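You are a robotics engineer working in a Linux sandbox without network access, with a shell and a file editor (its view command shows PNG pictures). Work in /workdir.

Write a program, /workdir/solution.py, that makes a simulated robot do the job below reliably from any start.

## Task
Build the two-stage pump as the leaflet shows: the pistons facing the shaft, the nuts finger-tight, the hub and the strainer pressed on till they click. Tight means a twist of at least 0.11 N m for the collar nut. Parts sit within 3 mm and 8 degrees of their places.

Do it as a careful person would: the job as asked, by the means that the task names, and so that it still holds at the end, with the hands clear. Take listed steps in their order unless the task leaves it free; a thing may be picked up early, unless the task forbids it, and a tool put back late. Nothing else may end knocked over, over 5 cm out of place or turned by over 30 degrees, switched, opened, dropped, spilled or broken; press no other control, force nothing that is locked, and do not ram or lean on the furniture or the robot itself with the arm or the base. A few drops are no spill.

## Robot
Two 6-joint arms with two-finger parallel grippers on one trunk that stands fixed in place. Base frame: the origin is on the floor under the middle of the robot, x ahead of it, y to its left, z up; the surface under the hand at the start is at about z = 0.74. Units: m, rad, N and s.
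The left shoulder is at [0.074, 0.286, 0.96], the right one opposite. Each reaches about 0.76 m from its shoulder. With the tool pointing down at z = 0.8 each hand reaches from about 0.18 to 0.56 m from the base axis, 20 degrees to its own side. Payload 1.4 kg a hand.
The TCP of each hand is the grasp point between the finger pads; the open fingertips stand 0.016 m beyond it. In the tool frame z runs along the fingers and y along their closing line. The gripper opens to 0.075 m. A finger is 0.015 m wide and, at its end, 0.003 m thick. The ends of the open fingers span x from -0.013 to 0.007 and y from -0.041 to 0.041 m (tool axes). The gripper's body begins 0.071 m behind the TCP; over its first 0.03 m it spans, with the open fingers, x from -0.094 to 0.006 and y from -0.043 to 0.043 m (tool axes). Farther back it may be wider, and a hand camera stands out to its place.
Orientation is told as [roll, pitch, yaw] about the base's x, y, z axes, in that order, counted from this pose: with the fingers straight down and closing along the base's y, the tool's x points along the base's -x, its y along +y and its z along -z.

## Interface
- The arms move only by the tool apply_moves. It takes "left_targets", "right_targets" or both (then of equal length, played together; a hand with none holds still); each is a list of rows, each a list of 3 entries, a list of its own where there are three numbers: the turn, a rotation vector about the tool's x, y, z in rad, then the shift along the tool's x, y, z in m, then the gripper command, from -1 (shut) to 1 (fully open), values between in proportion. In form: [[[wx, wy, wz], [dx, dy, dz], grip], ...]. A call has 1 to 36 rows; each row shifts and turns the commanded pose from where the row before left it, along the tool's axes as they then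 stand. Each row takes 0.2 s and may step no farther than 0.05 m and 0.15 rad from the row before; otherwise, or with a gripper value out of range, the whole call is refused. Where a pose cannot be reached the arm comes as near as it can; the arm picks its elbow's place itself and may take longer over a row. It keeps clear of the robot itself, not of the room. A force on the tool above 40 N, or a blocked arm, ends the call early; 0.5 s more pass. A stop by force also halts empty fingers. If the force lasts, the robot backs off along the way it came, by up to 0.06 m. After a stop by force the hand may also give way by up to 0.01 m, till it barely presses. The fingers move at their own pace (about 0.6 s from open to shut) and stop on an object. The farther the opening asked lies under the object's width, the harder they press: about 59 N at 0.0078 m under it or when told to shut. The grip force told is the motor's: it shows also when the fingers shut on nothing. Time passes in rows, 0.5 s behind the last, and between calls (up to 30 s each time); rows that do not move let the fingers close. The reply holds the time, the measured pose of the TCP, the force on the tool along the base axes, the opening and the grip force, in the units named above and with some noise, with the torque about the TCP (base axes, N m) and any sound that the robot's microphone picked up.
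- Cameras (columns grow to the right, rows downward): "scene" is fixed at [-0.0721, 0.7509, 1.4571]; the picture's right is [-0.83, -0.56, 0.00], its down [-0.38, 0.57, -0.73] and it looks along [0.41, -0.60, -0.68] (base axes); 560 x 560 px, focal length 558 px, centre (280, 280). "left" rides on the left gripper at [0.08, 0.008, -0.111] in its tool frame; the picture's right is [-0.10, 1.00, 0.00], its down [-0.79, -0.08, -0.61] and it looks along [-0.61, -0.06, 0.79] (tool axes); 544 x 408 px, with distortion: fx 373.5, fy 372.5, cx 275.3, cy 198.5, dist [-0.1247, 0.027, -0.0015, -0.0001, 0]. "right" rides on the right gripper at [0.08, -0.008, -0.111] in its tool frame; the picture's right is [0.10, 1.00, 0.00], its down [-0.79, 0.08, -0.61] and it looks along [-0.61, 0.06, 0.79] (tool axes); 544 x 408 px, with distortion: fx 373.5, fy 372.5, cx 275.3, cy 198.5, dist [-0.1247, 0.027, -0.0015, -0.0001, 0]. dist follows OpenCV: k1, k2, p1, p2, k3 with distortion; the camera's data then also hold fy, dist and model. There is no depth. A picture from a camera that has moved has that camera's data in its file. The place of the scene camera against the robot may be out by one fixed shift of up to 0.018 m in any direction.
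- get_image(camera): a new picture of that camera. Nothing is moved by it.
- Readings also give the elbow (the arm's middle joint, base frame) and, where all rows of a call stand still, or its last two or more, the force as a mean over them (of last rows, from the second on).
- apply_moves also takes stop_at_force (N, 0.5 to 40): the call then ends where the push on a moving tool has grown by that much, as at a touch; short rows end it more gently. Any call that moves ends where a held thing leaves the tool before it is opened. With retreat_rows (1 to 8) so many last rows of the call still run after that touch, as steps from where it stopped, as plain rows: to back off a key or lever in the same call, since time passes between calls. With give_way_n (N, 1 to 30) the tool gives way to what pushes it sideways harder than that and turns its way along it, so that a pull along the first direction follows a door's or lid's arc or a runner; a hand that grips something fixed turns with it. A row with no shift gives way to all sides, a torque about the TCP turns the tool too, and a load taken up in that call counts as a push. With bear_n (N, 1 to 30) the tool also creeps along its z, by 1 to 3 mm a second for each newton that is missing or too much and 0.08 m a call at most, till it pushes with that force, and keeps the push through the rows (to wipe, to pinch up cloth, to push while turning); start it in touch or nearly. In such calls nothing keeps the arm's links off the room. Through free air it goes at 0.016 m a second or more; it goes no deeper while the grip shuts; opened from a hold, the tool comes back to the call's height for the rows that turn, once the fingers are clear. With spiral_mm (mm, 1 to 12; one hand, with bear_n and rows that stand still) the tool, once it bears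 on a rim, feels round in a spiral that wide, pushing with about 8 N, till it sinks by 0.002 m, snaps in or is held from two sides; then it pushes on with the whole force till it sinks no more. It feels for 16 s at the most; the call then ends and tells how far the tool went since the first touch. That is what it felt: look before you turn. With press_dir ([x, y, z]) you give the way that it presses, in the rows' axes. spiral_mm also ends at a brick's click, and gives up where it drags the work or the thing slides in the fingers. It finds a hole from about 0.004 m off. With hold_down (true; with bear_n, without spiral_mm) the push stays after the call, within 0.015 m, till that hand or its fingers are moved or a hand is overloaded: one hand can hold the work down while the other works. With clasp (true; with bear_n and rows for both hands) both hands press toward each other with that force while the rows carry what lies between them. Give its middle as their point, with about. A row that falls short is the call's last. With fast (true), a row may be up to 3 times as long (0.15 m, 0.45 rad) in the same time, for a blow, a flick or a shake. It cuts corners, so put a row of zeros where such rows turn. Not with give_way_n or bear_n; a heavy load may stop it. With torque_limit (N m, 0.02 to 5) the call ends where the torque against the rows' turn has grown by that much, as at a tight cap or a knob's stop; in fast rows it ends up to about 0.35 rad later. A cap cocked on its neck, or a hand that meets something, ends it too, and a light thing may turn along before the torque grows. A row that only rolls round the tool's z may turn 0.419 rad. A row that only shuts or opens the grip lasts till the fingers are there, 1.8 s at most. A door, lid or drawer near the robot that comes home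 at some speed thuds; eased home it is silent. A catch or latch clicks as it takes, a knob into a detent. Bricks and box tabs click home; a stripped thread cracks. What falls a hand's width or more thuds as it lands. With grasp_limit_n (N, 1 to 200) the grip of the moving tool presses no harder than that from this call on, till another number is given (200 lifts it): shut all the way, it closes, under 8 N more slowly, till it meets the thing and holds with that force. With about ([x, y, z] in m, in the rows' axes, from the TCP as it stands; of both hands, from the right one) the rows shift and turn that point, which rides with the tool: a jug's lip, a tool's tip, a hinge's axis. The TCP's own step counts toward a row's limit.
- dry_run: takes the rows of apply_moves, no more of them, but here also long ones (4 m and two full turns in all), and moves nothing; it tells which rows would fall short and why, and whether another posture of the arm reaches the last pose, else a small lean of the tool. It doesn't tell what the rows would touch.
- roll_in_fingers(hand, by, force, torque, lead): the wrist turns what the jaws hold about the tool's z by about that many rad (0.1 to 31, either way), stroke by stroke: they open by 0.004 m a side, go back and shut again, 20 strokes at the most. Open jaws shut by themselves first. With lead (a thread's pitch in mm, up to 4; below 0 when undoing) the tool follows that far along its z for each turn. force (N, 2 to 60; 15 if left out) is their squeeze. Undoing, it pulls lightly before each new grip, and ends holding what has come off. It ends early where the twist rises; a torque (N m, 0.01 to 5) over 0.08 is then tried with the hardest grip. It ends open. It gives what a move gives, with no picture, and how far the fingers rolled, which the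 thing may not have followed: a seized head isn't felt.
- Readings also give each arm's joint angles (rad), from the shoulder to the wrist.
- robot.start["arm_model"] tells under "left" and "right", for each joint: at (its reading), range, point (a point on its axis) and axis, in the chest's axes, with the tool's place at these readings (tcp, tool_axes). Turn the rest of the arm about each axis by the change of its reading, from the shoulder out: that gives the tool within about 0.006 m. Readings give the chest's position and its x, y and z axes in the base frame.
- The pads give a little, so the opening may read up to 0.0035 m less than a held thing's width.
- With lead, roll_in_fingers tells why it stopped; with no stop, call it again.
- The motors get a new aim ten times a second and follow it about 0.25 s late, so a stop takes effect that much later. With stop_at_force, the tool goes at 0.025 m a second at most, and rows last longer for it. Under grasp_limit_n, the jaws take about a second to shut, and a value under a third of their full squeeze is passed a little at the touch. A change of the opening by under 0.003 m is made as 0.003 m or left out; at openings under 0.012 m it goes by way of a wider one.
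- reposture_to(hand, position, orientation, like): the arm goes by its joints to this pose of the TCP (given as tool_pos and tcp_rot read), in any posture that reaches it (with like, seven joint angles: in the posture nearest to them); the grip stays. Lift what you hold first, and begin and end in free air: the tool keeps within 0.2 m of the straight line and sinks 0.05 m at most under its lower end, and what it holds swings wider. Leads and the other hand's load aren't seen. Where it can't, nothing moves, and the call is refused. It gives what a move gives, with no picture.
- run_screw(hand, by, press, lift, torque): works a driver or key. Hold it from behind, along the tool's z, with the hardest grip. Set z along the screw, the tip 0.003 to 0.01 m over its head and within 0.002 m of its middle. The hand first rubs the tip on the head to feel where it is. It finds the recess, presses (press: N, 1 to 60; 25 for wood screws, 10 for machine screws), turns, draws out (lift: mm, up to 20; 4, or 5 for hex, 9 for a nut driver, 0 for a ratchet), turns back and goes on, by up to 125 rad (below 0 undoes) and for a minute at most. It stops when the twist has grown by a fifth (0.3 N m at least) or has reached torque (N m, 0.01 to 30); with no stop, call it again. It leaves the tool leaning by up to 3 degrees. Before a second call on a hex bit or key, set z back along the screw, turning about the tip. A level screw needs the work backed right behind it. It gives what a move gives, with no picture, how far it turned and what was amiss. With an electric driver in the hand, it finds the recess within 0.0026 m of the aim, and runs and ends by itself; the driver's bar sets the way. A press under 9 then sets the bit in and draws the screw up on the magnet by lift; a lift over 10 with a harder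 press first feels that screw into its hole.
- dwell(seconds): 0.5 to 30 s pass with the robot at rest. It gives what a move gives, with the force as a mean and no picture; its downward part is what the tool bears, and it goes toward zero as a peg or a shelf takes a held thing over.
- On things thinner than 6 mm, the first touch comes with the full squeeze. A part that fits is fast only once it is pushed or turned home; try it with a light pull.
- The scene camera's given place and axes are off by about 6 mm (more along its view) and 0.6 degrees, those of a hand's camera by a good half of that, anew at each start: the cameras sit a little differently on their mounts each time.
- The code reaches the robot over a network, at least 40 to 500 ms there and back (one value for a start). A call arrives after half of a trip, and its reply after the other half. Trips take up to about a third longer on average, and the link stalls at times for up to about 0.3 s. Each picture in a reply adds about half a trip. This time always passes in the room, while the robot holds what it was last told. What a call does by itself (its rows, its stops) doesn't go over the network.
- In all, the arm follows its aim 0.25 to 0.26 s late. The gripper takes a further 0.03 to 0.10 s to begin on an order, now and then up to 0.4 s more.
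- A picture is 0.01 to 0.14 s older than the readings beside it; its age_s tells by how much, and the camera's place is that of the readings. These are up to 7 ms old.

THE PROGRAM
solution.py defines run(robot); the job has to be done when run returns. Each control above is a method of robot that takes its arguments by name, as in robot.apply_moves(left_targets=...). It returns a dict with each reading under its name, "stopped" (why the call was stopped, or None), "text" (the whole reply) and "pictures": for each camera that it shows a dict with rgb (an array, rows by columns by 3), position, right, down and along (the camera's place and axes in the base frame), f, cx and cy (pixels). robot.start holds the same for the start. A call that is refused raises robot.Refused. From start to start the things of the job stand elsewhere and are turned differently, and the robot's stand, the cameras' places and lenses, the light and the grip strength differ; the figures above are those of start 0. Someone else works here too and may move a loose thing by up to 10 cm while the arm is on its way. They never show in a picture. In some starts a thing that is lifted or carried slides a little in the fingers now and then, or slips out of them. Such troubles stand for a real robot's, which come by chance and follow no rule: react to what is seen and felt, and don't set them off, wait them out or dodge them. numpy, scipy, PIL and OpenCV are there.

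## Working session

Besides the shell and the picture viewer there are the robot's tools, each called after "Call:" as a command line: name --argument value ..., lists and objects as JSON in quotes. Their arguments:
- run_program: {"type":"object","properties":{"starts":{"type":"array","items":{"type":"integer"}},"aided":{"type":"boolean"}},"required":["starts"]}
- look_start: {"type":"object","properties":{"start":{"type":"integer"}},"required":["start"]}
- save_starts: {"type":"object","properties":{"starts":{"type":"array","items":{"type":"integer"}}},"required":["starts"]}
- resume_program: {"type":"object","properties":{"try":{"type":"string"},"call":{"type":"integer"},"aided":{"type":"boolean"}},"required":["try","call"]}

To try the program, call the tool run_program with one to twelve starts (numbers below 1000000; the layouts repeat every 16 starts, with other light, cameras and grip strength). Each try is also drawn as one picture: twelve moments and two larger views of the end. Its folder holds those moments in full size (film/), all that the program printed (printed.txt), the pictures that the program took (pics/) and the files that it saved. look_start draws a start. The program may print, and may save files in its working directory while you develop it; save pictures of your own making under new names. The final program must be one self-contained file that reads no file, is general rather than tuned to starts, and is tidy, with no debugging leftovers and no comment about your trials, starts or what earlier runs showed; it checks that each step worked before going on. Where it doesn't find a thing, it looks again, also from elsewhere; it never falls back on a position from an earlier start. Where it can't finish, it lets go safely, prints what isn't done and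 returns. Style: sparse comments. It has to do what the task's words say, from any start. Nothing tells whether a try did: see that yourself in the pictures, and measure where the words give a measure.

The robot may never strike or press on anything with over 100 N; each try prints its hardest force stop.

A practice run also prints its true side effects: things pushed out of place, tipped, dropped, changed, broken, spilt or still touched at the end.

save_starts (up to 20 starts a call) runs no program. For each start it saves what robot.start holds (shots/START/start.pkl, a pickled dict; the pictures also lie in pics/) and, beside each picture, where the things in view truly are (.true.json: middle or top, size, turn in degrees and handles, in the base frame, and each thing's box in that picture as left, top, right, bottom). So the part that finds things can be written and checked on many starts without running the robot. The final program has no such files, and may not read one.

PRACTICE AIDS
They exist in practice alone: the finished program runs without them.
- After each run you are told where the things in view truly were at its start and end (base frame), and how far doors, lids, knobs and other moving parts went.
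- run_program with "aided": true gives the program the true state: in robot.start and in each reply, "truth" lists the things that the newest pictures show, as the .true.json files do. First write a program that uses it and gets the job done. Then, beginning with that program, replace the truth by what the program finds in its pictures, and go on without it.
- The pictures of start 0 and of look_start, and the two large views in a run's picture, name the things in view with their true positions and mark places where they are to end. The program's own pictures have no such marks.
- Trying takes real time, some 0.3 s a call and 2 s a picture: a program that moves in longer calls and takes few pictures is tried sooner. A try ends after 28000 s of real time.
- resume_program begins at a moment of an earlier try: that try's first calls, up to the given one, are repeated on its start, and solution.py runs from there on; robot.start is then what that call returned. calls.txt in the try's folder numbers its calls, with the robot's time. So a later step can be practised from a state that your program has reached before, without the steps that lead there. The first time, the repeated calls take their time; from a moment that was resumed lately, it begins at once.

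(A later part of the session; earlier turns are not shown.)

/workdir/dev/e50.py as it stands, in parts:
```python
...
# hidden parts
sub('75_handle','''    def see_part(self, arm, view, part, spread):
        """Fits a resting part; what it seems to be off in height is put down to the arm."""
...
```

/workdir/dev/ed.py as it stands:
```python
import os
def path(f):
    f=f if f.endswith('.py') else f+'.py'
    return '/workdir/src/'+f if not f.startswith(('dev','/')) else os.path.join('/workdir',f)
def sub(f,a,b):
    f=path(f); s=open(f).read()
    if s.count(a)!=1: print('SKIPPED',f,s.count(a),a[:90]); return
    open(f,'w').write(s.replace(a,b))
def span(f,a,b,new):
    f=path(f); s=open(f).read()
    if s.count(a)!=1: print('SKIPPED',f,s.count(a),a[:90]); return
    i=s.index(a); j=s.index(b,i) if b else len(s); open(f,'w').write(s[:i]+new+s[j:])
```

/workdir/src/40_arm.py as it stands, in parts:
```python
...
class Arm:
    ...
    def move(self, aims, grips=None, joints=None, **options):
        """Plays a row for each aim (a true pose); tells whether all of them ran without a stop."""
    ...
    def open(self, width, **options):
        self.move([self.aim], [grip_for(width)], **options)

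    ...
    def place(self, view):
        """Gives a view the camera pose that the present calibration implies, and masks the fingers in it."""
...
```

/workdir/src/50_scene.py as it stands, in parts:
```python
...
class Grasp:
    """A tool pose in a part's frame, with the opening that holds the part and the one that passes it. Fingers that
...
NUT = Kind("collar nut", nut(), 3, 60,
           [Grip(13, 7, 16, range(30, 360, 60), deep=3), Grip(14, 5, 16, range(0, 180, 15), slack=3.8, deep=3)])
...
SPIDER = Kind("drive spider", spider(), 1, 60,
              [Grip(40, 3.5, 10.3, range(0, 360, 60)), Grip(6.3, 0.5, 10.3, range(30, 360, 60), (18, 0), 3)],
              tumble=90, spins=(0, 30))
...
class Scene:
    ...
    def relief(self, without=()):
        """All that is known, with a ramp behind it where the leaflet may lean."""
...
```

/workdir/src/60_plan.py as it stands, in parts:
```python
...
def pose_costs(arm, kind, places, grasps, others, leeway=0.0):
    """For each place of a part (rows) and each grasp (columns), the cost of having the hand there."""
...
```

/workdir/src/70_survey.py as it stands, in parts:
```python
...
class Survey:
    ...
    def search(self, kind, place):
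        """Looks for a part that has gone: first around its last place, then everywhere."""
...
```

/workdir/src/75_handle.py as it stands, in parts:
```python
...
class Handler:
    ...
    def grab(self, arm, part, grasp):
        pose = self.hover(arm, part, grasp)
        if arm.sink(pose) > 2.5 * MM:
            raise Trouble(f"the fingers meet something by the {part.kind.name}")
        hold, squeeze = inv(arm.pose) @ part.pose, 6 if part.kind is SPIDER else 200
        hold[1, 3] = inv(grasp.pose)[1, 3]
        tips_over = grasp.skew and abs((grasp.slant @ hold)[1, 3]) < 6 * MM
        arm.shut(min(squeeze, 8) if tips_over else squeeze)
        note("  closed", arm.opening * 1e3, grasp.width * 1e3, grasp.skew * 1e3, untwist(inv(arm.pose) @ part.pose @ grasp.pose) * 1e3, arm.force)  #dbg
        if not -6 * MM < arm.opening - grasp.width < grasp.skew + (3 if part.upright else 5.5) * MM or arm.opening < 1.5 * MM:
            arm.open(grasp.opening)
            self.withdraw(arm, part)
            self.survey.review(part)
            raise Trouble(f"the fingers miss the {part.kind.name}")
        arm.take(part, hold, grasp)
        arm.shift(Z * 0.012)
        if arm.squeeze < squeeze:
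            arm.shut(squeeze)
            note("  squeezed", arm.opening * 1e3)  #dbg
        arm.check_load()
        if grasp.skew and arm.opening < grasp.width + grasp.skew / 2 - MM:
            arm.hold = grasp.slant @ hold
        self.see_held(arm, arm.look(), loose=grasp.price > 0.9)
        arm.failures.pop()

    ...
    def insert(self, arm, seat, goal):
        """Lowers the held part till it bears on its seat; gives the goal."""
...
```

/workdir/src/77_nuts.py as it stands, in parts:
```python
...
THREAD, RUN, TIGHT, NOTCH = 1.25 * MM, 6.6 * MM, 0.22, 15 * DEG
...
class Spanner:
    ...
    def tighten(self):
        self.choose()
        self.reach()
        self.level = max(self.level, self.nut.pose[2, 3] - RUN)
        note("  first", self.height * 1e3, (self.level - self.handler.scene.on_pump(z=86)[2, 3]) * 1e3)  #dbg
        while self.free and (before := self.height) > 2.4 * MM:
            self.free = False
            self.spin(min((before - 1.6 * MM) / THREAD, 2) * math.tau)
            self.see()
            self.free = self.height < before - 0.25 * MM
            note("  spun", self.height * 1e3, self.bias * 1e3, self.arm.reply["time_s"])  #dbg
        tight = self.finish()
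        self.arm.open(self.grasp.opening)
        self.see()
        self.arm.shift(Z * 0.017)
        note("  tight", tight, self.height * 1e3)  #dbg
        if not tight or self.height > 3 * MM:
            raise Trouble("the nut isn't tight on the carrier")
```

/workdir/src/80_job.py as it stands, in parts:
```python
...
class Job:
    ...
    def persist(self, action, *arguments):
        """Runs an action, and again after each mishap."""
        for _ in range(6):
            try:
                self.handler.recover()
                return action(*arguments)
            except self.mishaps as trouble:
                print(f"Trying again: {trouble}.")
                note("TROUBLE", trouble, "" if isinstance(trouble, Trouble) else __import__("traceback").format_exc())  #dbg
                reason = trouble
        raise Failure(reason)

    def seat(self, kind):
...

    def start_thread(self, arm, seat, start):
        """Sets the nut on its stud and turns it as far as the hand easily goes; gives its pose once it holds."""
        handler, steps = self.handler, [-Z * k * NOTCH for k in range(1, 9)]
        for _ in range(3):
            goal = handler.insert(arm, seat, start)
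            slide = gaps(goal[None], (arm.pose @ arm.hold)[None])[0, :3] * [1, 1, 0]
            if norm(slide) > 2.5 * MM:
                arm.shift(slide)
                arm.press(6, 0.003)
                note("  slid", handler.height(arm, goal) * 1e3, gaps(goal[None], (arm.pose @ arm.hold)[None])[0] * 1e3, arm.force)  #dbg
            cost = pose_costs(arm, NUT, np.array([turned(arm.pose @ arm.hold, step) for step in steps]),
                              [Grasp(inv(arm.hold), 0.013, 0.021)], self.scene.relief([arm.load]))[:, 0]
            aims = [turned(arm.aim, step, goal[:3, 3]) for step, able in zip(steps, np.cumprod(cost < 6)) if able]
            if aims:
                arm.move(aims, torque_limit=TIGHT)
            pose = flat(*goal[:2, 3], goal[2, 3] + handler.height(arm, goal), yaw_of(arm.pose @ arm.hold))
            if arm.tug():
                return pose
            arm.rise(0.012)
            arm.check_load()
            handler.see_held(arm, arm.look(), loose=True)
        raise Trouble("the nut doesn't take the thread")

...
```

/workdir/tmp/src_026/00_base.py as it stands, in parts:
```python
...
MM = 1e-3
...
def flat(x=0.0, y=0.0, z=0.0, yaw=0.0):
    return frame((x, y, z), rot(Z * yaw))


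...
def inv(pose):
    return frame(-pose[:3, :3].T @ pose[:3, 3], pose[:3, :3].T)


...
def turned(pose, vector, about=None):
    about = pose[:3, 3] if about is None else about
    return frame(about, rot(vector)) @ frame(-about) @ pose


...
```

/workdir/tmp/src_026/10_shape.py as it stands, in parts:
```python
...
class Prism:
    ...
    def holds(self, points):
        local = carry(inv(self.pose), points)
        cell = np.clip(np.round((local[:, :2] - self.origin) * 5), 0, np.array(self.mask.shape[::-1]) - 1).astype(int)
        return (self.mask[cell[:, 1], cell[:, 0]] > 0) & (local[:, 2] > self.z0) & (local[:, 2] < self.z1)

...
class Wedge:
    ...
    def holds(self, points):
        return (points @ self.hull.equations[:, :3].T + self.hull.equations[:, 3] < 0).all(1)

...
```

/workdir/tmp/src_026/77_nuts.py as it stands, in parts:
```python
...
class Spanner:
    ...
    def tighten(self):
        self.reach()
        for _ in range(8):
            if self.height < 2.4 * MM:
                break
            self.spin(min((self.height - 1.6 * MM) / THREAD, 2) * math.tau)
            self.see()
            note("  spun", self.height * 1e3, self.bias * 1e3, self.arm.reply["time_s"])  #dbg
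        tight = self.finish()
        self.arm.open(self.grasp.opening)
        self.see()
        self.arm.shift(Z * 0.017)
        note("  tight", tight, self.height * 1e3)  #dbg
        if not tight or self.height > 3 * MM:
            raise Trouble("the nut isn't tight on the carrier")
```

```bash
cd /workdir && cut -c1-150 runs/037_start30/log.txt | grep -v "  pump\|throw" | head -50
```

```text
 119 drive shaft left 0.0195 True tool [0.000 0.000] [0.225 0.165 0.790] 15
 121   seen gear board suction strainer bronze spacer [2.7 -2.3 0.0 0.0 0.0 0.0]
 121   part 0.0138 0.00839 338 [-1.9 -0.8 -0.1 0.0 -0.0 -11.9]
 121 SEARCH drive shaft [0.228 0.163 0.790]
 121 views 4 0 0
 131 views 5 0.0122 0.0312
 135 views 1 0 0
 137 TROUBLE no way is found to take the drive shaft 
 137 drive shaft left 12.1 False tool [41.1 4.8] [0.362 0.157 0.796] 15
 139   seen drive shaft eccentric bearing drive shaft [-1.3 0.6 4.1 66.6 83.2 12.7]
 141   part 0.474 0.452 292 [-0.047 0.023 0.006 -0.977 1.227 -0.636]
 147   closed 14 15 0 [-0.1 -0.3 0.0 -1.0 -2.7 3.5] [1.400 -0.900 -0.300]
 149   held 0.477 139 [-0.1 -0.0 -0.2 1.1 9.3 9.0] slid 0.478 wide 0.492 [-0.2 -0.2 -0.1 -2.3 15.9 39.7]
 152   held 0.446 138 [0.3 0.0 0.3 -1.3 2.4 -0.6] slid 0.459 wide 0.468 [1.1 0.1 1.7 -3.0 7.9 7.0]
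 154   down 2.8
 157 drive shaft left 0.000929 True tool [-0.000 -0.000] [0.382 0.418 0.790] 15
 159   seen bearing carrier gear board coupling hub [0.739 1.042 0.000 0.000 0.000 0.000]
 159   part 0.385 0.354 336 [2.1 -1.7 2.0 0.0 0.0 -1.6]
 161   part 0.413 0.392 336 [0.2 -0.2 0.6 0.0 0.0 -5.4]
 165   closed 14.2 15 0 [-0.1 -0.4 -0.6 0.4 2.5 0.7] [0.3 0.6 1.6]
 167   held 0.454 249 [-0.4 0.1 0.1 2.3 2.9 12.5] slid 0.456 wide 0.463 [-0.6 0.1 0.3 3.8 1.8 14.8]
 169   held 0.46 248 [-0.1 0.0 0.2 1.3 1.9 2.7] slid 0.462 wide 0.461 [-0.3 0.0 0.4 2.0 0.6 3.6]
 169   held 0.497 252 [-0.3 -0.0 0.3 0.5 -2.4 0.3] slid 0.501 wide 0.506 [-0.9 0.0 1.2 0.8 -8.0 0.6]
 169   fitted idler gear 0.591 153 [-0.4 0.2 0.1 -9.6 -14.8 132.5] [0.1 -30.2 21.5 9.4 -4.5 1698.7]
 169   align [-2.1 0.5 -1.8 6.8 3.3 -135.0]
 172   held 0.506 252 [-0.2 -0.0 0.3 0.2 -1.5 0.1] slid 0.509 wide 0.51 [-0.6 0.0 0.8 0.5 -5.0 0.7]
 172   held 0.508 252 [-0.134 0.012 0.191 0.144 -1.148 0.090] slid 0.508 wide 0.51 [-0.4 0.0 0.6 0.3 -3.8 0.8]
 172   fitted idler gear 0.606 135 [-0.1 0.1 0.0 -5.4 -0.8 7.2] [-0.0 -30.2 21.5 6.0 -9.8 1705.8]
 172   align [-0.2 -0.1 0.4 3.6 0.7 -13.8]
 174   held 0.484 251 [-0.066 0.063 0.136 -0.516 -0.440 1.102] slid 0.484 wide 0.484 [-0.3 0.1 0.4 -0.9 -2.2 1.1]
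 174   held 0.485 251 [-0.067 0.024 0.109 -0.402 -0.535 0.032] slid 0.485 wide 0.486 [-0.2 0.0 0.4 -0.7 -2.1 -0.0]
 174   fitted idler gear 0.588 126 [-0.024 0.043 0.020 -0.340 0.945 1.288] [-0.1 -30.3 21.6 4.9 -9.3 1707.1]
 174   align [-0.0 -0.4 -0.0 0.4 2.3 -5.3]
 175   press 1.71 [-0.0 0.0 -1.1 -0.2 1.5 -3.2] [2.1 -1.3 6.1] 
 176   home 1.66 [2.7 -2.3 8.6] 
 181   fitted drive shaft 0.519 292 [0.2 0.1 0.1 0.8 11.8 -3.1] [0.3 -0.1 21.1 5.3 10.9 -767.6]
 181 STATE 2 real 172 s sim 522
```

```bash
cd /workdir && ./mk dbg && nproc && cat dev/rs.py
```

```text
2860 lines
2
import sys,glob,re
for d in sorted(x for p in sys.argv[1:] for x in glob.glob('/workdir/runs/%s*'%p)):
    L=open(d+'/log.txt').read().split('\n'); print('==',d.split('/')[-1],[l for l in L if 'STATE' in l][-1:])
    for l in L:
        if re.search('TROUBLE|SEARCH|GATHER|missing|squeezed|spiral',l) or (' tool [' in l and (' False ' in l or float(re.search(r'(left|right) ([\d.]+)',l).group(2))>3.5)): print(l[:150])
```

Call:
run_program --starts '[46,37,40,44,47,39]'

```text
start 46: the program ran to its end; ended at 1397 s after 713 calls; force stops 0; side effects: none; picture: runs/038_start46/film.png
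truly, at the start (base frame, m): drive shaft middle [0.227, 0.158, 0.79], turned 148.0 degrees; idler gear middle [0.548, 0.054, 0.761], turned 108.0 degrees; port plate middle [0.286, 0.496, 0.749], turned 122.0 degrees; eccentric bearing middle [0.397, -0.045, 0.747], turned 6.0 degrees; piston element middle [0.461, -0.041, 0.753], turned -49.0 degrees; piston element middle [0.32, -0.213, 0.753], turned -37.0 degrees; piston element middle [0.549, -0.282, 0.753], turned -162.0 degrees; bearing carrier middle [0.502, 0.439, 0.749], turned -40.0 degrees; shaft bearing middle [0.545, 0.093, 0.745], turned 174.0 degrees; bronze spacer middle [0.284, -0.121, 0.745], turned -106.0 degrees; drive spider middle [0.538, -0.023, 0.745], turned -85.0 degrees; collar nut middle [0.352, -0.262, 0.748], turned -139.0 degrees; collar nut middle [0.359, -0.11, 0.748], turned -127.0 degrees; collar nut middle [0.55, -0.142, 0.748], turned 19.0 degrees; coupling hub middle [0.55, 0.253, 0.752], turned -149.0 degrees; suction strainer middle [0.218, 0.028, 0.766], turned -68.0 degrees
truly, at the end (base frame, m): port plate middle [0.4, 0.1, 0.793], turned -90.0 degrees; piston element middle [0.436, 0.078, 0.805], turned -31.0 degrees; piston element middle [0.4, 0.141, 0.805], turned 91.0 degrees; piston element middle [0.364, 0.079, 0.805], turned -151.0 degrees; bearing carrier middle [0.401, 0.112, 0.828], turned -90.0 degrees; shaft bearing middle [0.401, 0.1, 0.832], turned -178.0 degrees; drive spider middle [0.4, 0.1, 0.868], turned -111.0 degrees; collar nut middle [0.359, 0.076, 0.834], turned 137.0 degrees; collar nut middle [0.441, 0.076, 0.834], turned 54.0 degrees; collar nut middle [0.4, 0.147, 0.834], turned -95.0 degrees; coupling hub middle [0.4, 0.1, 0.861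], turned -172.0 degrees; suction strainer middle [0.312, 0.1, 0.799], turned 64.0 degrees; gear board middle [0.39, 0.29, 0.75], turned -90.0 degrees
The pump is built.

start 37: the program ran to its end; ended at 1848 s after 882 calls; force stops 0; side effects: none; picture: runs/038_start37/film.png
truly, at the start (base frame, m): drive shaft middle [0.211, -0.064, 0.79], turned 111.0 degrees; idler gear middle [0.327, 0.089, 0.771], turned 32.0 degrees; port plate middle [0.264, 0.407, 0.749], turned 130.0 degrees; eccentric bearing middle [0.523, -0.124, 0.747], turned 135.0 degrees; piston element middle [0.225, 0.005, 0.753], turned -84.0 degrees; piston element middle [0.287, -0.311, 0.753], turned -3.0 degrees; piston element middle [0.215, -0.349, 0.753], turned 24.0 degrees; bearing carrier middle [0.536, 0.422, 0.749], turned 102.0 degrees; shaft bearing middle [0.557, -0.3, 0.745], turned -5.0 degrees; bronze spacer middle [0.524, -0.245, 0.745], turned 22.0 degrees; drive spider middle [0.52, 0.092, 0.745], turned 134.0 degrees; collar nut middle [0.232, 0.093, 0.748], turned 111.0 degrees; collar nut middle [0.311, -0.208, 0.748], turned 109.0 degrees; collar nut middle [0.224, -0.244, 0.748], turned -165.0 degrees; coupling hub middle [0.247, -0.156, 0.752], turned 109.0 degrees; suction strainer middle [0.461, 0.274, 0.766], turned 13.0 degrees
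truly, at the end (base frame, m): idler gear middle [0.4, -0.03, 0.781], turned 18.0 degrees; port plate middle [0.4, 0.0, 0.793], turned -90.0 degrees; eccentric bearing middle [0.401, 0.001, 0.809], turned 166.0 degrees; piston element middle [0.437, -0.021, 0.805], turned -30.0 degrees; piston element middle [0.364, -0.021, 0.805], turned -149.0 degrees; bearing carrier middle [0.391, -0.006, 0.828], turned 30.0 degrees; shaft bearing middle [0.4, 0.0, 0.832], turned 38.0 degrees; bronze spacer middle [0.401, 0.0, 0.842], turned 94.0 degrees; drive spider middle [0.4, 0.0, 0.868], turned 81.0 degrees; collar nut middle [0.359, -0.024, 0.834], turned -95.0 degrees; collar nut middle [0.441, -0.024, 0.834], turned 11.0 degrees; collar nut middle [0.4, 0.047, 0.834], turned -169.0 degrees; coupling hub middle [0.4, 0.0, 0.861], turned 81.0 degrees; suction strainer middle [0.312, 0.0, 0.799], turned 8.0 degrees; gear board middle [0.39, 0.19, 0.75], turned -90.0 degrees
Trying again: the left arm can't reach there.
Trying again: the right arm can't reach there.
Trying again: the right arm can't reach there.
Trying again: the fingers meet something by the collar nut.
Trying again: the nut doesn't take the thread.
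The pump is built.

start 40: the program ran to its end; ended at 1753 s after 1028 calls; force stops 0; side effects: none; picture: runs/038_start40/film.png
truly, at the start (base frame, m): drive shaft middle [0.299, 0.342, 0.79], turned 82.0 degrees; idler gear middle [0.335, 0.005, 0.761], turned 126.0 degrees; port plate middle [0.371, 0.496, 0.749], turned 53.0 degrees; eccentric bearing middle [0.668, 0.086, 0.747], turned -82.0 degrees; piston element middle [0.319, 0.107, 0.753], turned 131.0 degrees; piston element middle [0.416, -0.014, 0.753], turned -86.0 degrees; piston element middle [0.295, -0.174, 0.753], turned 133.0 degrees; bearing carrier middle [0.668, 0.552, 0.749], turned 107.0 degrees; shaft bearing middle [0.572, -0.113, 0.745], turned 106.0 degrees; bronze spacer middle [0.572, -0.271, 0.745], turned 43.0 degrees; drive spider middle [0.594, -0.033, 0.745], turned 179.0 degrees; collar nut middle [0.445, -0.253, 0.748], turned 79.0 degrees; collar nut middle [0.528, 0.0, 0.748], turned -89.0 degrees; collar nut middle [0.599, 0.076, 0.748], turned -170.0 degrees; coupling hub middle [0.437, -0.165, 0.752], turned -76.0 degrees; suction strainer middle [0.44, 0.084, 0.776], turned 109.0 degrees
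truly, at the end (base frame, m): port plate middle [0.5, 0.15, 0.793], turned -90.0 degrees; piston element middle [0.463, 0.129, 0.805], turned -150.0 degrees; piston element middle [0.536, 0.129, 0.805], turned -31.0 degrees; piston element middle [0.5, 0.192, 0.805], turned 90.0 degrees; bearing carrier middle [0.49, 0.144, 0.828], turned 31.0 degrees; shaft bearing middle [0.5, 0.15, 0.832], turned 149.0 degrees; drive spider middle [0.501, 0.15, 0.868], turned -100.0 degrees; collar nut middle [0.5, 0.197, 0.834], turned 72.0 degrees; collar nut middle [0.459, 0.127, 0.834], turned 57.0 degrees; collar nut middle [0.541, 0.126, 0.834], turned 67.0 degrees; coupling hub middle [0.5, 0.15, 0.861], turned -41.0 degrees; suction strainer middle [0.412, 0.15, 0.799], turned -143.0 degrees; gear board middle [0.49, 0.34, 0.75], turned -90.0 degrees
Trying again: the drive spider isn't where it was.
The pump is built.

start 44: the program ran to its end; ended at 1460 s after 933 calls; force stops 0; side effects: none; picture: runs/038_start44/film.png
truly, at the start (base frame, m): drive shaft middle [0.486, 0.17, 0.771], turned -178.0 degrees; idler gear middle [0.654, -0.015, 0.761], turned -80.0 degrees; port plate middle [0.348, 0.415, 0.749], turned -23.0 degrees; eccentric bearing middle [0.394, -0.054, 0.747], turned 55.0 degrees; piston element middle [0.287, -0.397, 0.753], turned 85.0 degrees; piston element middle [0.302, -0.274, 0.753], turned -80.0 degrees; piston element middle [0.512, -0.24, 0.753], turned -139.0 degrees; bearing carrier middle [0.53, 0.399, 0.749], turned -177.0 degrees; shaft bearing middle [0.579, -0.204, 0.745], turned -141.0 degrees; bronze spacer middle [0.517, -0.302, 0.745], turned -131.0 degrees; drive spider middle [0.617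, -0.351, 0.745], turned 123.0 degrees; collar nut middle [0.285, -0.057, 0.748], turned 138.0 degrees; collar nut middle [0.363, -0.283, 0.748], turned 98.0 degrees; collar nut middle [0.318, -0.135, 0.748], turned 137.0 degrees; coupling hub middle [0.458, -0.443, 0.752], turned 50.0 degrees; suction strainer middle [0.501, 0.279, 0.766], turned -10.0 degrees
truly, at the end (base frame, m): idler gear middle [0.5, -0.03, 0.781], turned -48.0 degrees; port plate middle [0.5, 0.0, 0.793], turned -91.0 degrees; piston element middle [0.537, -0.022, 0.805], turned -30.0 degrees; piston element middle [0.5, 0.042, 0.805], turned 89.0 degrees; piston element middle [0.464, -0.021, 0.805], turned -149.0 degrees; bearing carrier middle [0.51, -0.006, 0.828], turned 149.0 degrees; shaft bearing middle [0.5, 0.0, 0.832], turned -122.0 degrees; bronze spacer middle [0.5, 0.0, 0.842], turned -87.0 degrees; drive spider middle [0.5, 0.0, 0.868], turned -128.0 degrees; collar nut middle [0.5, 0.047, 0.834], turned 53.0 degrees; collar nut middle [0.541, -0.024, 0.834], turned -6.0 degrees; collar nut middle [0.459, -0.024, 0.834], turned -3.0 degrees; coupling hub middle [0.5, 0.0, 0.861], turned 112.0 degrees; suction strainer middle [0.412, 0.0, 0.799], turned -45.0 degrees
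Trying again: the fingers miss the drive spider.
The pump is built.

start 47: the program ran to its end; ended at 1561 s after 874 calls; force stops 0; side effects: none; picture: runs/038_start47/film.png
truly, at the start (base frame, m): drive shaft middle [0.422, -0.229, 0.753], turned -22.0 degrees; idler gear middle [0.634, 0.028, 0.761], turned -23.0 degrees; port plate middle [0.331, 0.332, 0.749], turned 59.0 degrees; eccentric bearing middle [0.387, -0.48, 0.747], turned -78.0 degrees; piston element middle [0.392, -0.324, 0.753], turned 169.0 degrees; piston element middle [0.505, -0.295, 0.753], turned 113.0 degrees; piston element middle [0.44, -0.377, 0.753], turned 146.0 degrees; bearing carrier middle [0.498, 0.297, 0.749], turned 123.0 degrees; shaft bearing middle [0.587, -0.173, 0.745], turned 146.0 degrees; bronze spacer middle [0.612, -0.298, 0.745], turned -60.0 degrees; drive spider middle [0.337, -0.156, 0.745], turned 94.0 degrees; collar nut middle [0.285, -0.086, 0.748], turned 145.0 degrees; collar nut middle [0.303, -0.29, 0.748], turned -83.0 degrees; collar nut middle [0.548, -0.081, 0.748], turned -25.0 degrees; coupling hub middle [0.484, -0.209, 0.752], turned -34.0 degrees; suction strainer middle [0.388, 0.008, 0.776], turned 109.0 degrees
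truly, at the end (base frame, m): drive shaft middle [0.45, -0.05, 0.811], turned 127.0 degrees; port plate middle [0.451, -0.05, 0.793], turned -90.0 degrees; eccentric bearing middle [0.449, -0.048, 0.809], turned -12.0 degrees; piston element middle [0.414, -0.071, 0.805], turned -151.0 degrees; piston element middle [0.45, -0.008, 0.805], turned 90.0 degrees; bearing carrier middle [0.46, -0.055, 0.828], turned 150.0 degrees; shaft bearing middle [0.45, -0.05, 0.832], turned 163.0 degrees; drive spider middle [0.45, -0.05, 0.868], turned 107.0 degrees; collar nut middle [0.409, -0.073, 0.834], turned -124.0 degrees; collar nut middle [0.45, -0.003, 0.834], turned -125.0 degrees; coupling hub middle [0.45, -0.05, 0.861], turned -13.0 degrees; suction strainer middle [0.362, -0.05, 0.799], turned 73.0 degrees
Trying again: the left arm can't reach there.
The pump is built.

start 39: the program ran to its end; ended at 1477 s after 880 calls; force stops 0; side effects: none; picture: runs/038_start39/film.png
truly, at the start (base frame, m): drive shaft middle [0.558, -0.116, 0.8], turned 29.0 degrees; idler gear middle [0.472, -0.144, 0.771], turned 94.0 degrees; port plate middle [0.375, 0.275, 0.749], turned -66.0 degrees; eccentric bearing middle [0.345, -0.112, 0.747], turned 72.0 degrees; piston element middle [0.409, -0.293, 0.753], turned -64.0 degrees; piston element middle [0.303, -0.329, 0.753], turned -156.0 degrees; piston element middle [0.274, -0.219, 0.753], turned -79.0 degrees; bearing carrier middle [0.593, 0.318, 0.749], turned -19.0 degrees; shaft bearing middle [0.622, -0.303, 0.745], turned -118.0 degrees; bronze spacer middle [0.443, -0.461, 0.745], turned 115.0 degrees; drive spider middle [0.636, 0.009, 0.745], turned -177.0 degrees; collar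 nut middle [0.572, -0.366, 0.748], turned -31.0 degrees; collar nut middle [0.432, -0.382, 0.748], turned -39.0 degrees; collar nut middle [0.644, -0.06, 0.748], turned -132.0 degrees; coupling hub middle [0.58, -0.415, 0.752], turned 87.0 degrees; suction strainer middle [0.312, 0.006, 0.766], turned -158.0 degrees
truly, at the end (base frame, m): idler gear middle [0.5, -0.08, 0.781], turned 36.0 degrees; port plate middle [0.5, -0.05, 0.793], turned -90.0 degrees; piston element middle [0.536, -0.072, 0.805], turned -30.0 degrees; piston element middle [0.464, -0.071, 0.805], turned -150.0 degrees; bearing carrier middle [0.5, -0.039, 0.828], turned -90.0 degrees; shaft bearing middle [0.501, -0.05, 0.832], turned -88.0 degrees; drive spider middle [0.5, -0.05, 0.868], turned -169.0 degrees; collar nut middle [0.541, -0.074, 0.834], turned -124.0 degrees; collar nut middle [0.459, -0.074, 0.834], turned -124.0 degrees; coupling hub middle [0.5, -0.05, 0.861], turned 130.0 degrees; suction strainer middle [0.412, -0.05, 0.799], turned -120.0 degrees
The pump is built.
```

```bash
cd /workdir; python dev/rs.py 038_ | cut -c1-140; for d in runs/038_*; do echo $d; grep -E "  first|  tight|pushed" $d/log.txt | cut -c1-60 | tr '\n' ';'; echo; grep -ciE "snap|click" $d/mycalls.txt; grep -iE "thud|crack" $d/mycalls.txt | cut -c1-200 | head -3; done
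```

```text
== 038_start37 [' 881 STATE 16 real 1466 s sim 1.84e+03']
  71 missing collar nut
 148 TROUBLE the left arm can't reach there 
 158 TROUBLE the right arm can't reach there 
 302 TROUBLE the right arm can't reach there 
 302 piston element right 3.64 False tool [-11.9 0.0] [0.209 -0.351 0.753] 24
 349 piston element left 5.35 False tool [-0.0 12.9] [0.212 0.007 0.753] 24
 360   squeezed 23.8
 392   spiral -0.332 [1.000 -0.700 0.400] the left tool went since the first touch: [-0.0014, -0.0005, -0.041]
 574 TROUBLE the fingers meet something by the collar nut 
 644 TROUBLE the nut doesn't take the thread 
== 038_start39 [' 879 STATE 16 real 1375 s sim 1.47e+03']
  73 missing collar nut
  91 GATHER collar nut
  91 collar nut right 8.51 False tool [23.6 19.6] [0.648 -0.059 0.748] 13
  93 drive shaft right 11.1 False tool [19.6 0.0] [0.561 -0.116 0.800] 15
 114 collar nut right 8.38 False tool [23.6 19.6] [0.648 -0.060 0.748] 13
 128   squeezed 11.9
 319   spiral -2.35 [-3.1 -1.3 6.6] the right tool went since the first touch: [0.0001, 0.0, 0.0]
 356   spiral 40.8 [1.8 1.1 8.0] the right tool went since the first touch: [0.0001, 0.0001, -0.0001]
 810 drive spider left 9.45 False tool [35.3 -0.0] [0.639 0.011 0.746] 6.3
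== 038_start40 ['1027 STATE 16 real 1545 s sim 1.75e+03']
  68 GATHER collar nut
  68 collar nut left 7.95 False tool [25.1 0.0] [0.613 0.087 0.748] 14
 166 SEARCH port plate [0.375 0.504 0.749]
 198 eccentric bearing left 7.9 False tool [0.0 -31.2] [0.684 0.100 0.747] 0
 208 eccentric bearing left 4.86 True tool [36.8 0.0] [0.639 0.068 0.747] 40
 312   spiral 40 [-3.1 -0.6 6.8] the left tool went since the first touch: [0.0001, 0.0001, 0.0]
 381 bearing carrier left 6.43 False tool [0.0 -36.1] [0.656 0.584 0.750] 0
 383 bearing carrier left 6.47 False tool [-0.0 -36.1] [0.655 0.578 0.750] 0
 559 SEARCH collar nut [0.511 0.160 0.740]
 622 collar nut right 2.7 False tool [0.000 -0.000] [0.464 -0.245 0.748] 13
 716 shaft bearing right 3.92 False tool [19.6 0.0] [0.589 -0.101 0.745] 35
 779 bronze spacer right 3.28 False tool [13.9 0.0] [0.591 -0.267 0.745] 24
 929   spiral 12.3 [-2.1 0.7 8.3] the left tool went since the first touch: [0.0003, 0.0001, 0.0]
 957 drive spider right 7.87 False tool [-13.5 -12.9] [0.616 -0.022 0.746] 6.3
 962 TROUBLE the drive spider isn't where it was 
 962 drive spider right 7.42 False tool [25.1 -0.0] [0.610 -0.024 0.746] 6.3
 964 drive spider right 8.44 False tool [36.8 0.0] [0.615 -0.019 0.746] 40
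== 038_start44 [' 931 STATE 16 real 1359 s sim 1.45e+03']
  68 idler gear right 7.85 False tool [0.0 -31.2] [0.663 -0.036 0.761] 12
  83   squeezed 10.8
 131 drive shaft left 9.32 False tool [26.9 -0.7] [0.501 0.154 0.772] 15
 233 eccentric bearing right 5.1 False tool [13.9 -0.0] [0.400 -0.066 0.747] 13.1
 288   spiral -2.55 [0.0 -0.6 2.2] the right tool went since the first touch: [0.0008, 0.002, -0.0148]
 294 piston element right 3.65 True tool [-23.3 0.0] [0.276 -0.407 0.753] 24
 403 piston element right 4.26 False tool [0.000 0.000] [0.299 -0.284 0.753] 24
 875 TROUBLE the fingers miss the drive spider 
 917   spiral 3.76 [-1.8 -0.6 4.1] the right tool went since the first touch: [0.0015, 0.0037, -0.0057]
== 038_start46 [' 712 STATE 16 real 1226 s sim 1.39e+03']
  74 missing drive shaft collar nut
 278   spiral 0.0394 [1.2 2.0 2.7] the right tool went since the first touch: [0.0017, 0.0013, -0.0413]
 284 piston element right 3.65 True tool [31.2 -0.0] [0.332 -0.202 0.753] 24
 698   spiral 3.04 [-0.7 -0.5 2.1] the right tool went since the first touch: [0.0036, 0.0012, -0.0054]
== 038_start47 [' 873 STATE 16 real 1393 s sim 1.56e+03']
  69 missing drive shaft
  93 idler gear left 5.12 True tool [36.8 0.0] [0.640 0.018 0.761] 12
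 119   spiral 13.1 [-0.9 -0.5 7.5] the left tool went since the first touch: [-0.0002, 0.0001, -0.0008]
 145 drive shaft right 9.81 False tool [32.0 -1.4] [0.423 -0.235 0.753] 15
 149 drive shaft right 10.8 False tool [32.0 -2.8] [0.423 -0.233 0.753] 15
 215 TROUBLE the left arm can't reach there 
 381 piston element right 2.94 False tool [-0.000 0.000] [0.442 -0.386 0.753] 24
 613 collar nut right 5.43 False tool [13.5 -12.9] [0.553 -0.089 0.748] 13
 623   squeezed 11.9
runs/038_start37
 476   first 6.4 0; 493   tight True 0.586; 550   first 6.41 0; 567   tight True 2.12; 694   first 6.57 0; 712   tight True 0.218; 751   pushed 0.483 [1.2 1.7 12.9] ; 877   pushed -0.155 [1.0 -0.6 15.4] ;
2
runs/038_start39
 490   first 6.6 0.685; 517   tight True 0.481; 556   first 6.6 0.278; 575   tight True 0.399; 620   first 6.58 0; 653   tight True 0.437; 699   pushed 1.15 [0.1 -0.4 12.9] ; 875   pushed -1.88 [0.3 -0.3 14.4] ;
2
runs/038_start40
 480   first 6.6 0.693; 501   tight True 0.0748; 542   first 6.6 0.0721; 559   tight True 0.997; 697   first 6.6 0.437; 716   tight True 0.453; 775   pushed -0.165 [0.8 0.7 12.4] ; 953   pushed -1.36 [3.3 -0.8 29.0] heard: snap;1023   pushed -1.15 [0.1 0.4 13.9] ;
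2
runs/038_start44
 529   first 6.6 0.752; 556   tight True 0.329; 595   first 6.6 0.602; 614   tight True 0.272; 663   first 6.6 0.398; 684   tight True 0.0661; 745   pushed -0.272 [0.9 -0.2 12.4] ; 927   pushed -0.598 [-1.9 -2.2 12.1] ;
2
runs/038_start46
 395   first 6.5 0; 412   tight True 0.553; 464   first 5.97 0; 482   tight True -0.264; 523   first 5.72 0; 541   tight True 1.61; 570   pushed -0.0118 [1.3 -0.2 11.6] ; 708   pushed -0.125 [-0.7 0.3 15.5] ;
2
runs/038_start47
 530   first 6.29 0; 552   tight True -0.115; 593   first 5.37 0; 613   tight True -0.282; 661   first 6.6 0.512; 683   tight True 1.4; 723   pushed 0.675 [0.6 -0.3 12.8] ; 869   pushed -0.553 [-1.7 -0.9 13.9] ;
2
```

```bash
cd /workdir && awk '$1>=567 && $1<=700' runs/038_start37/log.txt | grep -v "  pump\|held" | cut -c1-150 | head -90
```

```text
 567   tight True 2.12
 567 STATE 10 real 1015 s sim 1.29e+03
 567 collar nut right 1.79 True tool [-11.9 -0.0] [0.216 -0.242 0.748] 13
 569   seen coupling hub collar nut [-1.0 -2.9 0.0 -0.0 -0.0 -6.3]
 571   part 0.532 0.5 148 [-0.1 0.5 -0.3 -0.0 -0.0 32.2]
 574 TROUBLE the fingers meet something by the collar nut 
 575 collar nut right 2.13 True tool [-23.3 -0.0] [0.214 -0.244 0.748] 13
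 577   seen collar nut coupling hub [0.8 -1.1 -0.0 -0.0 0.0 -91.3]
 577 collar nut right 2.39 True tool [0.000 -0.000] [0.215 -0.245 0.748] 13
 579   seen coupling hub collar nut [-0.1 -1.2 0.0 0.0 0.0 216.4]
 581   part 0.555 0.542 137 [0.9 -0.4 0.8 -0.0 -0.0 -77.0]
 586   closed 12 13 0 [-0.7 -1.2 -0.1 0.2 -0.1 -3.5] [-1.200 0.000 1.200]
 590   align [1.0 0.2 -2.9 -4.7 8.4 -2.2]
 596   align [-0.7 -0.1 0.2 0.5 2.3 0.2]
 599   press 5.64 [1.1 -0.4 -4.9 -0.6 0.5 0.3] [1.5 1.4 7.1] 
 601   tug 2.52 [-0.700 0.300 -1.200] 12
 602   tug 6.51 [-0.9 -1.8 -1.3] 12
 606   align [0.8 0.3 0.3 4.5 4.0 -1.4]
 612   align [0.5 -1.9 -0.1 -4.0 -0.8 -5.2]
 617   align [0.135 1.047 0.670 0.789 -0.989 -0.821]
 622   align [-0.6 0.2 -0.1 1.1 0.8 3.7]
 627   press 5.97 [0.8 -0.3 -5.5 -2.9 -0.8 -5.1] [0.2 -0.6 5.0] 
 629   tug 1.82 [-2.4 -2.8 -0.7] 12
 630   tug 4.63 [-0.100 -0.200 -0.400] 12
 634   align [1.1 -0.2 -1.0 -0.2 3.5 -4.8]
 638   align [-0.3 -0.1 1.2 1.8 -0.7 -0.6]
 639   press 6.2 [0.9 -0.1 -5.5 -1.5 -2.8 -2.5] [0.7 0.7 7.2] 
 641   tug 2.5 [-2.3 -0.6 -0.2] 12
 642   tug 4.57 [-1.100 -0.900 -1.100] 12
 644 TROUBLE the nut doesn't take the thread 
 648   down -1.06
 651 collar nut right 0.719 True tool [13.9 -0.0] [0.399 -0.180 0.748] 13
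 653   seen collar nut bronze spacer [0.7 1.6 0.0 0.0 -0.0 -93.8]
 655   part 0.697 0.627 130 [-1.0 0.5 -0.7 0.0 -0.0 56.9]
 659   closed 12 13 0 [0.0 0.6 0.5 -0.4 3.6 -0.1] [1.0 0.5 2.4]
 663   align [-0.8 -1.0 -1.5 -9.4 3.0 3.0]
 668   align [-1.0 0.7 0.0 -0.3 2.9 1.3]
 671   align [-1.1 0.8 1.0 -1.7 5.1 1.8]
 676   align [0.4 -0.2 1.0 -1.1 2.5 0.3]
 677   press 5.66 [0.2 -0.9 -5.2 -3.8 1.1 0.7] [0.1 0.8 4.6] 
 680   tug 0.741 [-3.8 -4.2 -3.8] 12
 681   tug 1.37 [-3.5 -4.1 -7.8] 12
 685 spanner left 0.201 180 pitch -0
 688   fitted collar nut 0.577 136 [0.4 -0.0 1.4 -0.0 0.0 -19.0] [-0.3 47.3 92.6 -0.0 0.0 2607.0]
 694   first 6.57 0
 698   fitted collar nut 0.601 137 [0.2 -0.0 -2.5 -0.0 0.0 19.4] [-0.5 47.4 90.0 -0.0 0.0 2626.4]
 698   spun 4.03 [0.038 -0.340 0.947] 1.51e+03
```

```bash
cd /workdir && cat > dev/t51.py <<'E'
import glob,re,collections
res=collections.Counter()
for d in sorted(glob.glob('/workdir/runs/03[458]_*')):
    C={int(l.split()[0]):l for l in open(d+'/mycalls.txt') if l[:1].isdigit()}
    L=open(d+'/log.txt').read().splitlines(); T=[(int(l.split()[0]),l) for l in L if '   tug ' in l]
    groups=[]
    for n,l in T:
        if groups and n==groups[-1][-1][0]+1: groups[-1].append((n,l))
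        else: groups.append([(n,l)])
    for g in groups:
        n=g[0][0]; c=C[n-2]; rows=int(re.search(r'rows (\d+)',c)[1]) if 'torque_limit' in c else 0
        ok=float(g[-1][1].split()[2])<3.5
        res[rows,ok,'stop' if 'torque' in c.split('cpu')[1] else '']+=1
for k in sorted(res): print(k,res[k])
E
python dev/t51.py; awk '$1>=135 && $1<=160 || $1>=290 && $1<=303' runs/038_start37/log.txt | grep -v "  pump\|throw" | cut -c1-150; grep -E "^(14[5-8]|15[5-8]|30[0-2]) " runs/038_start37/mycalls.txt | cut -c1-330
```

```text
(0, False, '') 3
(0, True, '') 2
(2, False, '') 1
(2, True, '') 1
(4, True, '') 3
(6, False, '') 1
(6, True, '') 7
(8, True, '') 4
(10, True, '') 5
(12, True, '') 8
(14, True, '') 10
(16, True, '') 8
 135   press 0.632 [-0.1 -0.2 -0.1 -1.1 0.6 3.9] [0.7 -1.2 4.9] 
 136   home 0.603 [1.8 -3.1 9.5] 
 141   fitted idler gear 0.668 199 [-0.4 -0.2 0.3 7.6 -14.9 -1.0] [0.2 -30.4 21.3 17.7 -5.7 1569.8]
 141 STATE 1 real 283 s sim 378
 142 drive shaft left 0.878 True tool [7.0 0.0] [0.199 -0.067 0.790] 15
 144   seen coupling hub drive shaft piston element [0.1 2.7 0.0 -0.0 -0.0 -12.7]
 146   part 0.531 0.476 353 [0.7 0.0 2.5 -0.0 -0.0 1.6]
 148 TROUBLE the left arm can't reach there 
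 149 drive shaft right 0.908 True tool [7.0 -0.0] [0.200 -0.064 0.790] 15
 154   seen piston element drive shaft collar nut [-1.0 -0.1 -0.0 0.0 0.0 10.3]
 156   part 0.523 0.49 356 [0.1 0.2 2.8 -0.0 -0.0 5.4]
 158 TROUBLE the right arm can't reach there 
 159 drive shaft left 1.31 True tool [0.000 -0.000] [0.199 -0.064 0.790] 15
 292   held 0.554 144 [0.013 0.001 -0.006 0.017 -1.071 0.451] slid 0.555 wide 0.555 [0.0 0.0 -0.0 0.0 -2.0 0.6]
 292   align [0.3 0.4 -0.1 1.8 2.3 1.8]
 293   press -0.945 [0.3 -1.3 1.5 -1.1 0.6 -0.0] [-0.5 -0.8 5.6] 
 294   home -0.867 [2.3 -0.5 9.5] 
 299   fitted piston element 0.61 136 [-0.0 0.2 -0.1 -4.8 -7.5 5.2] [40.7 -23.3 52.7 -6.6 -6.0 -518.4]
 299 STATE 5 real 496 s sim 686
 299 piston element right 3.15 True tool [24.2 0.0] [0.212 0.005 0.753] 24
 301   seen piston element collar nut [0.3 2.0 -0.0 0.0 -0.0 -10.9]
 302 TROUBLE the right arm can't reach there 
 302 piston element right 3.64 False tool [-11.9 0.0] [0.209 -0.351 0.753] 24
145 apply_moves left rows 1 {} cpu 0.74 wall 1.20 sim 3.2 | [0.2022, -0.086, 0.8645] [0.8, 0.2, -0.2] [0.01, -0.01, -0.02] op 0.0236 |  
146 get_image  rows 0 {'camera': 'left'} cpu 0.00 wall 0.78 sim 0.0 | None None None op None |  
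147 apply_moves left rows 1 {} cpu 0.06 wall 0.54 sim 2.0 | [0.2039, -0.0853, 0.8673] [-0.9, -0.4, -1.6] [0.02, -0.01, 0.0] op 0.0236 |  
148 apply_moves left rows 6 {'stop_at_force': 7} cpu 0.01 wall 0.99 sim 2.6 | [0.2034, -0.0868, 0.8365] [-0.2, 1.3, 0.2] [-0.01, 0.01, -0.02] op 0.0236 |  ["left hand out of reach, approached as far as the arm can: row 6 (row 6: the arm would meet the robot's body; short by 0.007 m and 0.0 rad)"]
155 apply_moves right rows 1 {} cpu 0.51 wall 1.05 sim 2.8 | [0.207, -0.05, 0.863] [0.1, 0.9, 0.1] [0.01, -0.02, -0.04] op 0.0242 |  
156 get_image  rows 0 {'camera': 'right'} cpu 0.00 wall 0.78 sim 0.0 | None None None op None |  
157 apply_moves right rows 1 {} cpu 0.05 wall 0.54 sim 2.1 | [0.2072, -0.0492, 0.8663] [0.0, 0.0, -2.1] [0.0, -0.04, -0.03] op 0.0242 |  
158 apply_moves right rows 6 {'stop_at_force': 7} cpu 0.00 wall 1.45 sim 2.5 | [0.2062, -0.049, 0.8336] [0.0, -0.3, 0.8] [-0.04, 0.02, -0.04] op 0.0242 |  ["right hand out of reach, approached as far as the arm can: row 6 (row 6: the arm would meet the robot's body; short by 0.008 m and 0.0 rad)"]
300 apply_moves right rows 27 {} cpu 0.31 wall 2.32 sim 7.4 | [0.2232, 0.0103, 0.8266] [-0.5, 0.0, 0.2] [-0.03, 0.02, -0.05] op 0.063 |  
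301 get_image  rows 0 {'camera': 'right'} cpu 0.00 wall 1.17 sim 0.0 | None None None op None |  
302 apply_moves right rows 5 {} cpu 0.72 wall 1.05 sim 3.5 | [0.2215, 0.0092, 0.798] [0.1, 0.4, 0.8] [-0.02, -0.02, 0.02] op 0.033 |  ["right hand out of reach, approached as far as the arm can: row 5 (row 5: the arm would meet the robot's body; short by 0.004 m and 0.0 rad)"]
```

```bash
cd /workdir/dev && python - <<'E'
from ed import *
span('80_job','''    def start_thread(self, arm, seat, start):''','''            goal = handler.insert(arm, seat, start)''','''    def notches(self, arm, poses):
        """By how many notches the hand can turn the held nut clockwise from each of the poses."""
        places = np.array([pose @ flat(yaw=-k * NOTCH) for pose in poses for k in range(1, 9)])
        cost = pose_costs(arm, NUT, places, [Grasp(inv(arm.hold), 0.013, 0.021)], self.scene.relief([arm.load]))
        return np.cumprod(cost.reshape(-1, 8) < 6, 1).sum(1)

    def start_thread(self, arm, seat, start):
        """Sets the nut on its stud and turns it as far as the hand easily goes; gives its pose once it holds."""
        handler = self.handler
        for _ in range(3):
            if plan := self.planner.place(arm, seat.goals, -0.4 * np.minimum(self.notches(arm, seat.goals), 6)):
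                start = plan.goal
''')
span('80_job','''            cost = pose_costs(arm, NUT, np.array([turned''','''            pose = flat(*goal[:2, 3]''','''            if count := self.notches(arm, [arm.pose @ arm.hold])[0]:
                arm.move([turned(arm.aim, -Z * (k + 1) * NOTCH, goal[:3, 3]) for k in range(count)], torque_limit=TIGHT)
''')
sub('77_nuts','if not tight or self.height > 3 * MM:','if not tight or self.height > 4 * MM:')
sub('80_job','''        for _ in range(6):
            try:''','''        for _ in range(8):
            try:''')
E
cd ..; awk '$1>=955 && $1<=985' runs/038_start40/log.txt | grep -v "  pump\|throw" | cut -c1-150; echo; awk '$1>=860 && $1<=900' runs/038_start44/log.txt | grep -v "  pump\|throw" | cut -c1-150
```

```text
 957   fitted suction strainer 0.576 278 [0.0 -0.2 -0.2 17.9 3.2 -0.0] [-88.2 0.1 32.4 14.2 -16.8 -2094.3]
 957 STATE 15 real 1481 s sim 1.64e+03
 957 drive spider right 7.87 False tool [-13.5 -12.9] [0.616 -0.022 0.746] 6.3
 960   seen drive spider [-6.6 -1.2 0.0 -0.0 0.0 1.4]
 962   part 0.0726 0.0496 385 [-2.1 2.2 -0.6 -0.0 -0.0 -35.1]
 962 TROUBLE the drive spider isn't where it was 
 962 drive spider right 7.42 False tool [25.1 -0.0] [0.610 -0.024 0.746] 6.3
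 964   seen drive spider [5.5 3.7 -0.0 0.0 -0.0 49.3]
 964 drive spider right 8.44 False tool [36.8 0.0] [0.615 -0.019 0.746] 40
 966   seen drive spider [-2.7 -1.8 -0.0 -0.0 -0.0 -2.3]
 968   part 0.597 0.577 322 [-0.9 -0.8 0.5 -0.0 -0.0 1.6]
 972   part 0.546 0.506 302 [0.9 -0.7 1.0 -0.0 -0.0 -2.0]
 981   closed 35.2 40 0 [-0.356 0.904 -0.981 -1.425 -0.646 -0.394] [0.400 -0.400 0.400]
 983   squash 0.321 0.402 0.509
 983   held 0.509 249 [1.4 0.1 -0.5 -0.9 12.9 1.5] slid 0.54 wide 0.548 [2.8 0.1 -1.0 -2.4 17.5 0.2]
 985   squash 0.343 0.442 0.551
 985   held 0.551 249 [0.8 0.1 -0.3 -1.2 3.0 -1.8] slid 0.561 wide 0.563 [1.5 0.1 -0.5 -2.6 3.2 -3.2]

 860   seen drive spider [-5.1 0.8 0.0 0.0 0.0 -3.6]
 862   part 0.613 0.598 357 [0.5 1.8 0.6 -0.0 -0.0 2.3]
 869   closed 33.9 40 0 [-0.4 -0.4 1.5 1.2 -5.1 -1.7] [3.2 -0.1 -0.5]
 871 views 2 0 0
 875 TROUBLE the fingers miss the drive spider 
 875 drive spider right 2.72 True tool [24.2 -0.0] [0.614 -0.374 0.746] 40
 877   seen drive spider [-1.1 -0.0 -0.0 -0.0 -0.0 -3.5]
 879   part 0.595 0.571 358 [-0.610 -0.371 0.577 -0.000 -0.000 -0.869]
 884   closed 35.9 40 0 [0.7 -1.2 -2.6 0.6 3.6 0.8] [1.6 -0.6 1.5]
 886   squash 0.369 0.522 0.565
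 886   held 0.565 284 [0.3 0.3 1.1 -0.8 13.2 17.3] slid 0.565 wide 0.581 [-0.1 0.2 1.3 -1.6 23.0 17.8]
 888   squash 0.38 0.533 0.588
 888   held 0.588 282 [0.0 0.0 -0.0 -0.4 4.8 1.0] slid 0.588 wide 0.59 [0.0 0.0 -0.0 -0.8 7.9 1.1]
 890   down -0.616
 893 drive spider right 1.92 True tool [24.2 -0.0] [0.422 -0.321 0.745] 40
 895   seen drive spider [-1.5 -0.2 0.0 -0.0 -0.0 8.4]
 897   part 0.604 0.57 357 [-0.4 -0.3 0.6 -0.0 -0.0 -2.5]
 900   closed 35.4 40 0 [-0.8 0.2 -0.5 2.4 1.0 -1.1] [-0.600 -0.100 0.900]
```

```bash
cd /workdir/dev && python - <<'E'
from ed import *
sub('75_handle','''        if not -6 * MM < arm.opening - grasp.width < grasp.skew + (3 if part.upright else 5.5) * MM or arm.opening < 1.5 * MM:
''','''        under, over = (8 if part.kind is SPIDER else 6) * MM, grasp.skew + (3 if part.upright else 5.5) * MM
        if not max(grasp.width - under, 1.5 * MM) < arm.opening < grasp.width + over:
''')
E
cd ..; awk '$1>=163 && $1<=172 || $1>=555 && $1<=623' runs/038_start40/log.txt | grep -v "  pump\|throw\|held\|pull" | cut -c1-150 | head -40;  grep -m1 "('" runs/038_start40/log.txt | cut -c1-700
```

```text
 164   fitted drive shaft 0.56 307 [0.3 -0.1 0.2 14.5 4.8 1.6] [0.2 0.3 21.2 9.5 13.3 1259.1]
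 164 STATE 2 real 249 s sim 297
 164 port plate left 0.843 True tool [13.9 -0.0] [0.375 0.504 0.749] 37
 166   seen port plate [0.000 0.000 0.000 0.000 0.000 0.000]
 166   part 0.0181 0.0157 592 [0.492 -0.327 -0.765 0.000 0.000 -0.000]
 166 SEARCH port plate [0.375 0.504 0.749]
 166 port plate left 0.88 True tool [13.9 -0.0] [0.457 0.466 0.749] 37
 168   seen port plate bearing carrier suction strainer [-0.3 1.3 -0.0 -0.0 0.0 67.4]
 170   part 0.606 0.592 580 [-0.4 0.2 2.8 0.0 0.0 -0.0]
 558   fitted collar nut 0.578 129 [0.3 -0.2 -0.6 0.0 0.0 439.4] [-41.0 -23.6 87.1 0.0 0.0 -2168.6]
 559   tight True 0.997
 559 STATE 10 real 881 s sim 927
 559 SEARCH collar nut [0.511 0.160 0.740]
 559 views 6 0.00612 0.0204
 572 views 7 0.00582 0.0139
 589 views 23 0.0467 0.086
 622 collar nut right 2.7 False tool [0.000 -0.000] [0.464 -0.245 0.748] 13
  68 ('gear board', 5.0) ('suction strainer', 5.0) ('eccentric bearing', 5.0) ('shaft bearing', 5.0) ('port plate', 4.7) ('drive spider', 4.6) ('piston element', 3.7) ('coupling hub', 3.4) ('collar nut', 2.6) ('piston element', 2.6) ('piston element', 2.3) ('bronze spacer', 2.1) ('collar nut', 2.0) ('idler gear', 2.0) ('collar nut', 2.0) ('bearing carrier', 1.9) ('drive shaft', 1.2)
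```

```bash
cd /workdir && ./mk dbg && cp -r src /tmp/src_039
```

```text
2866 lines
```

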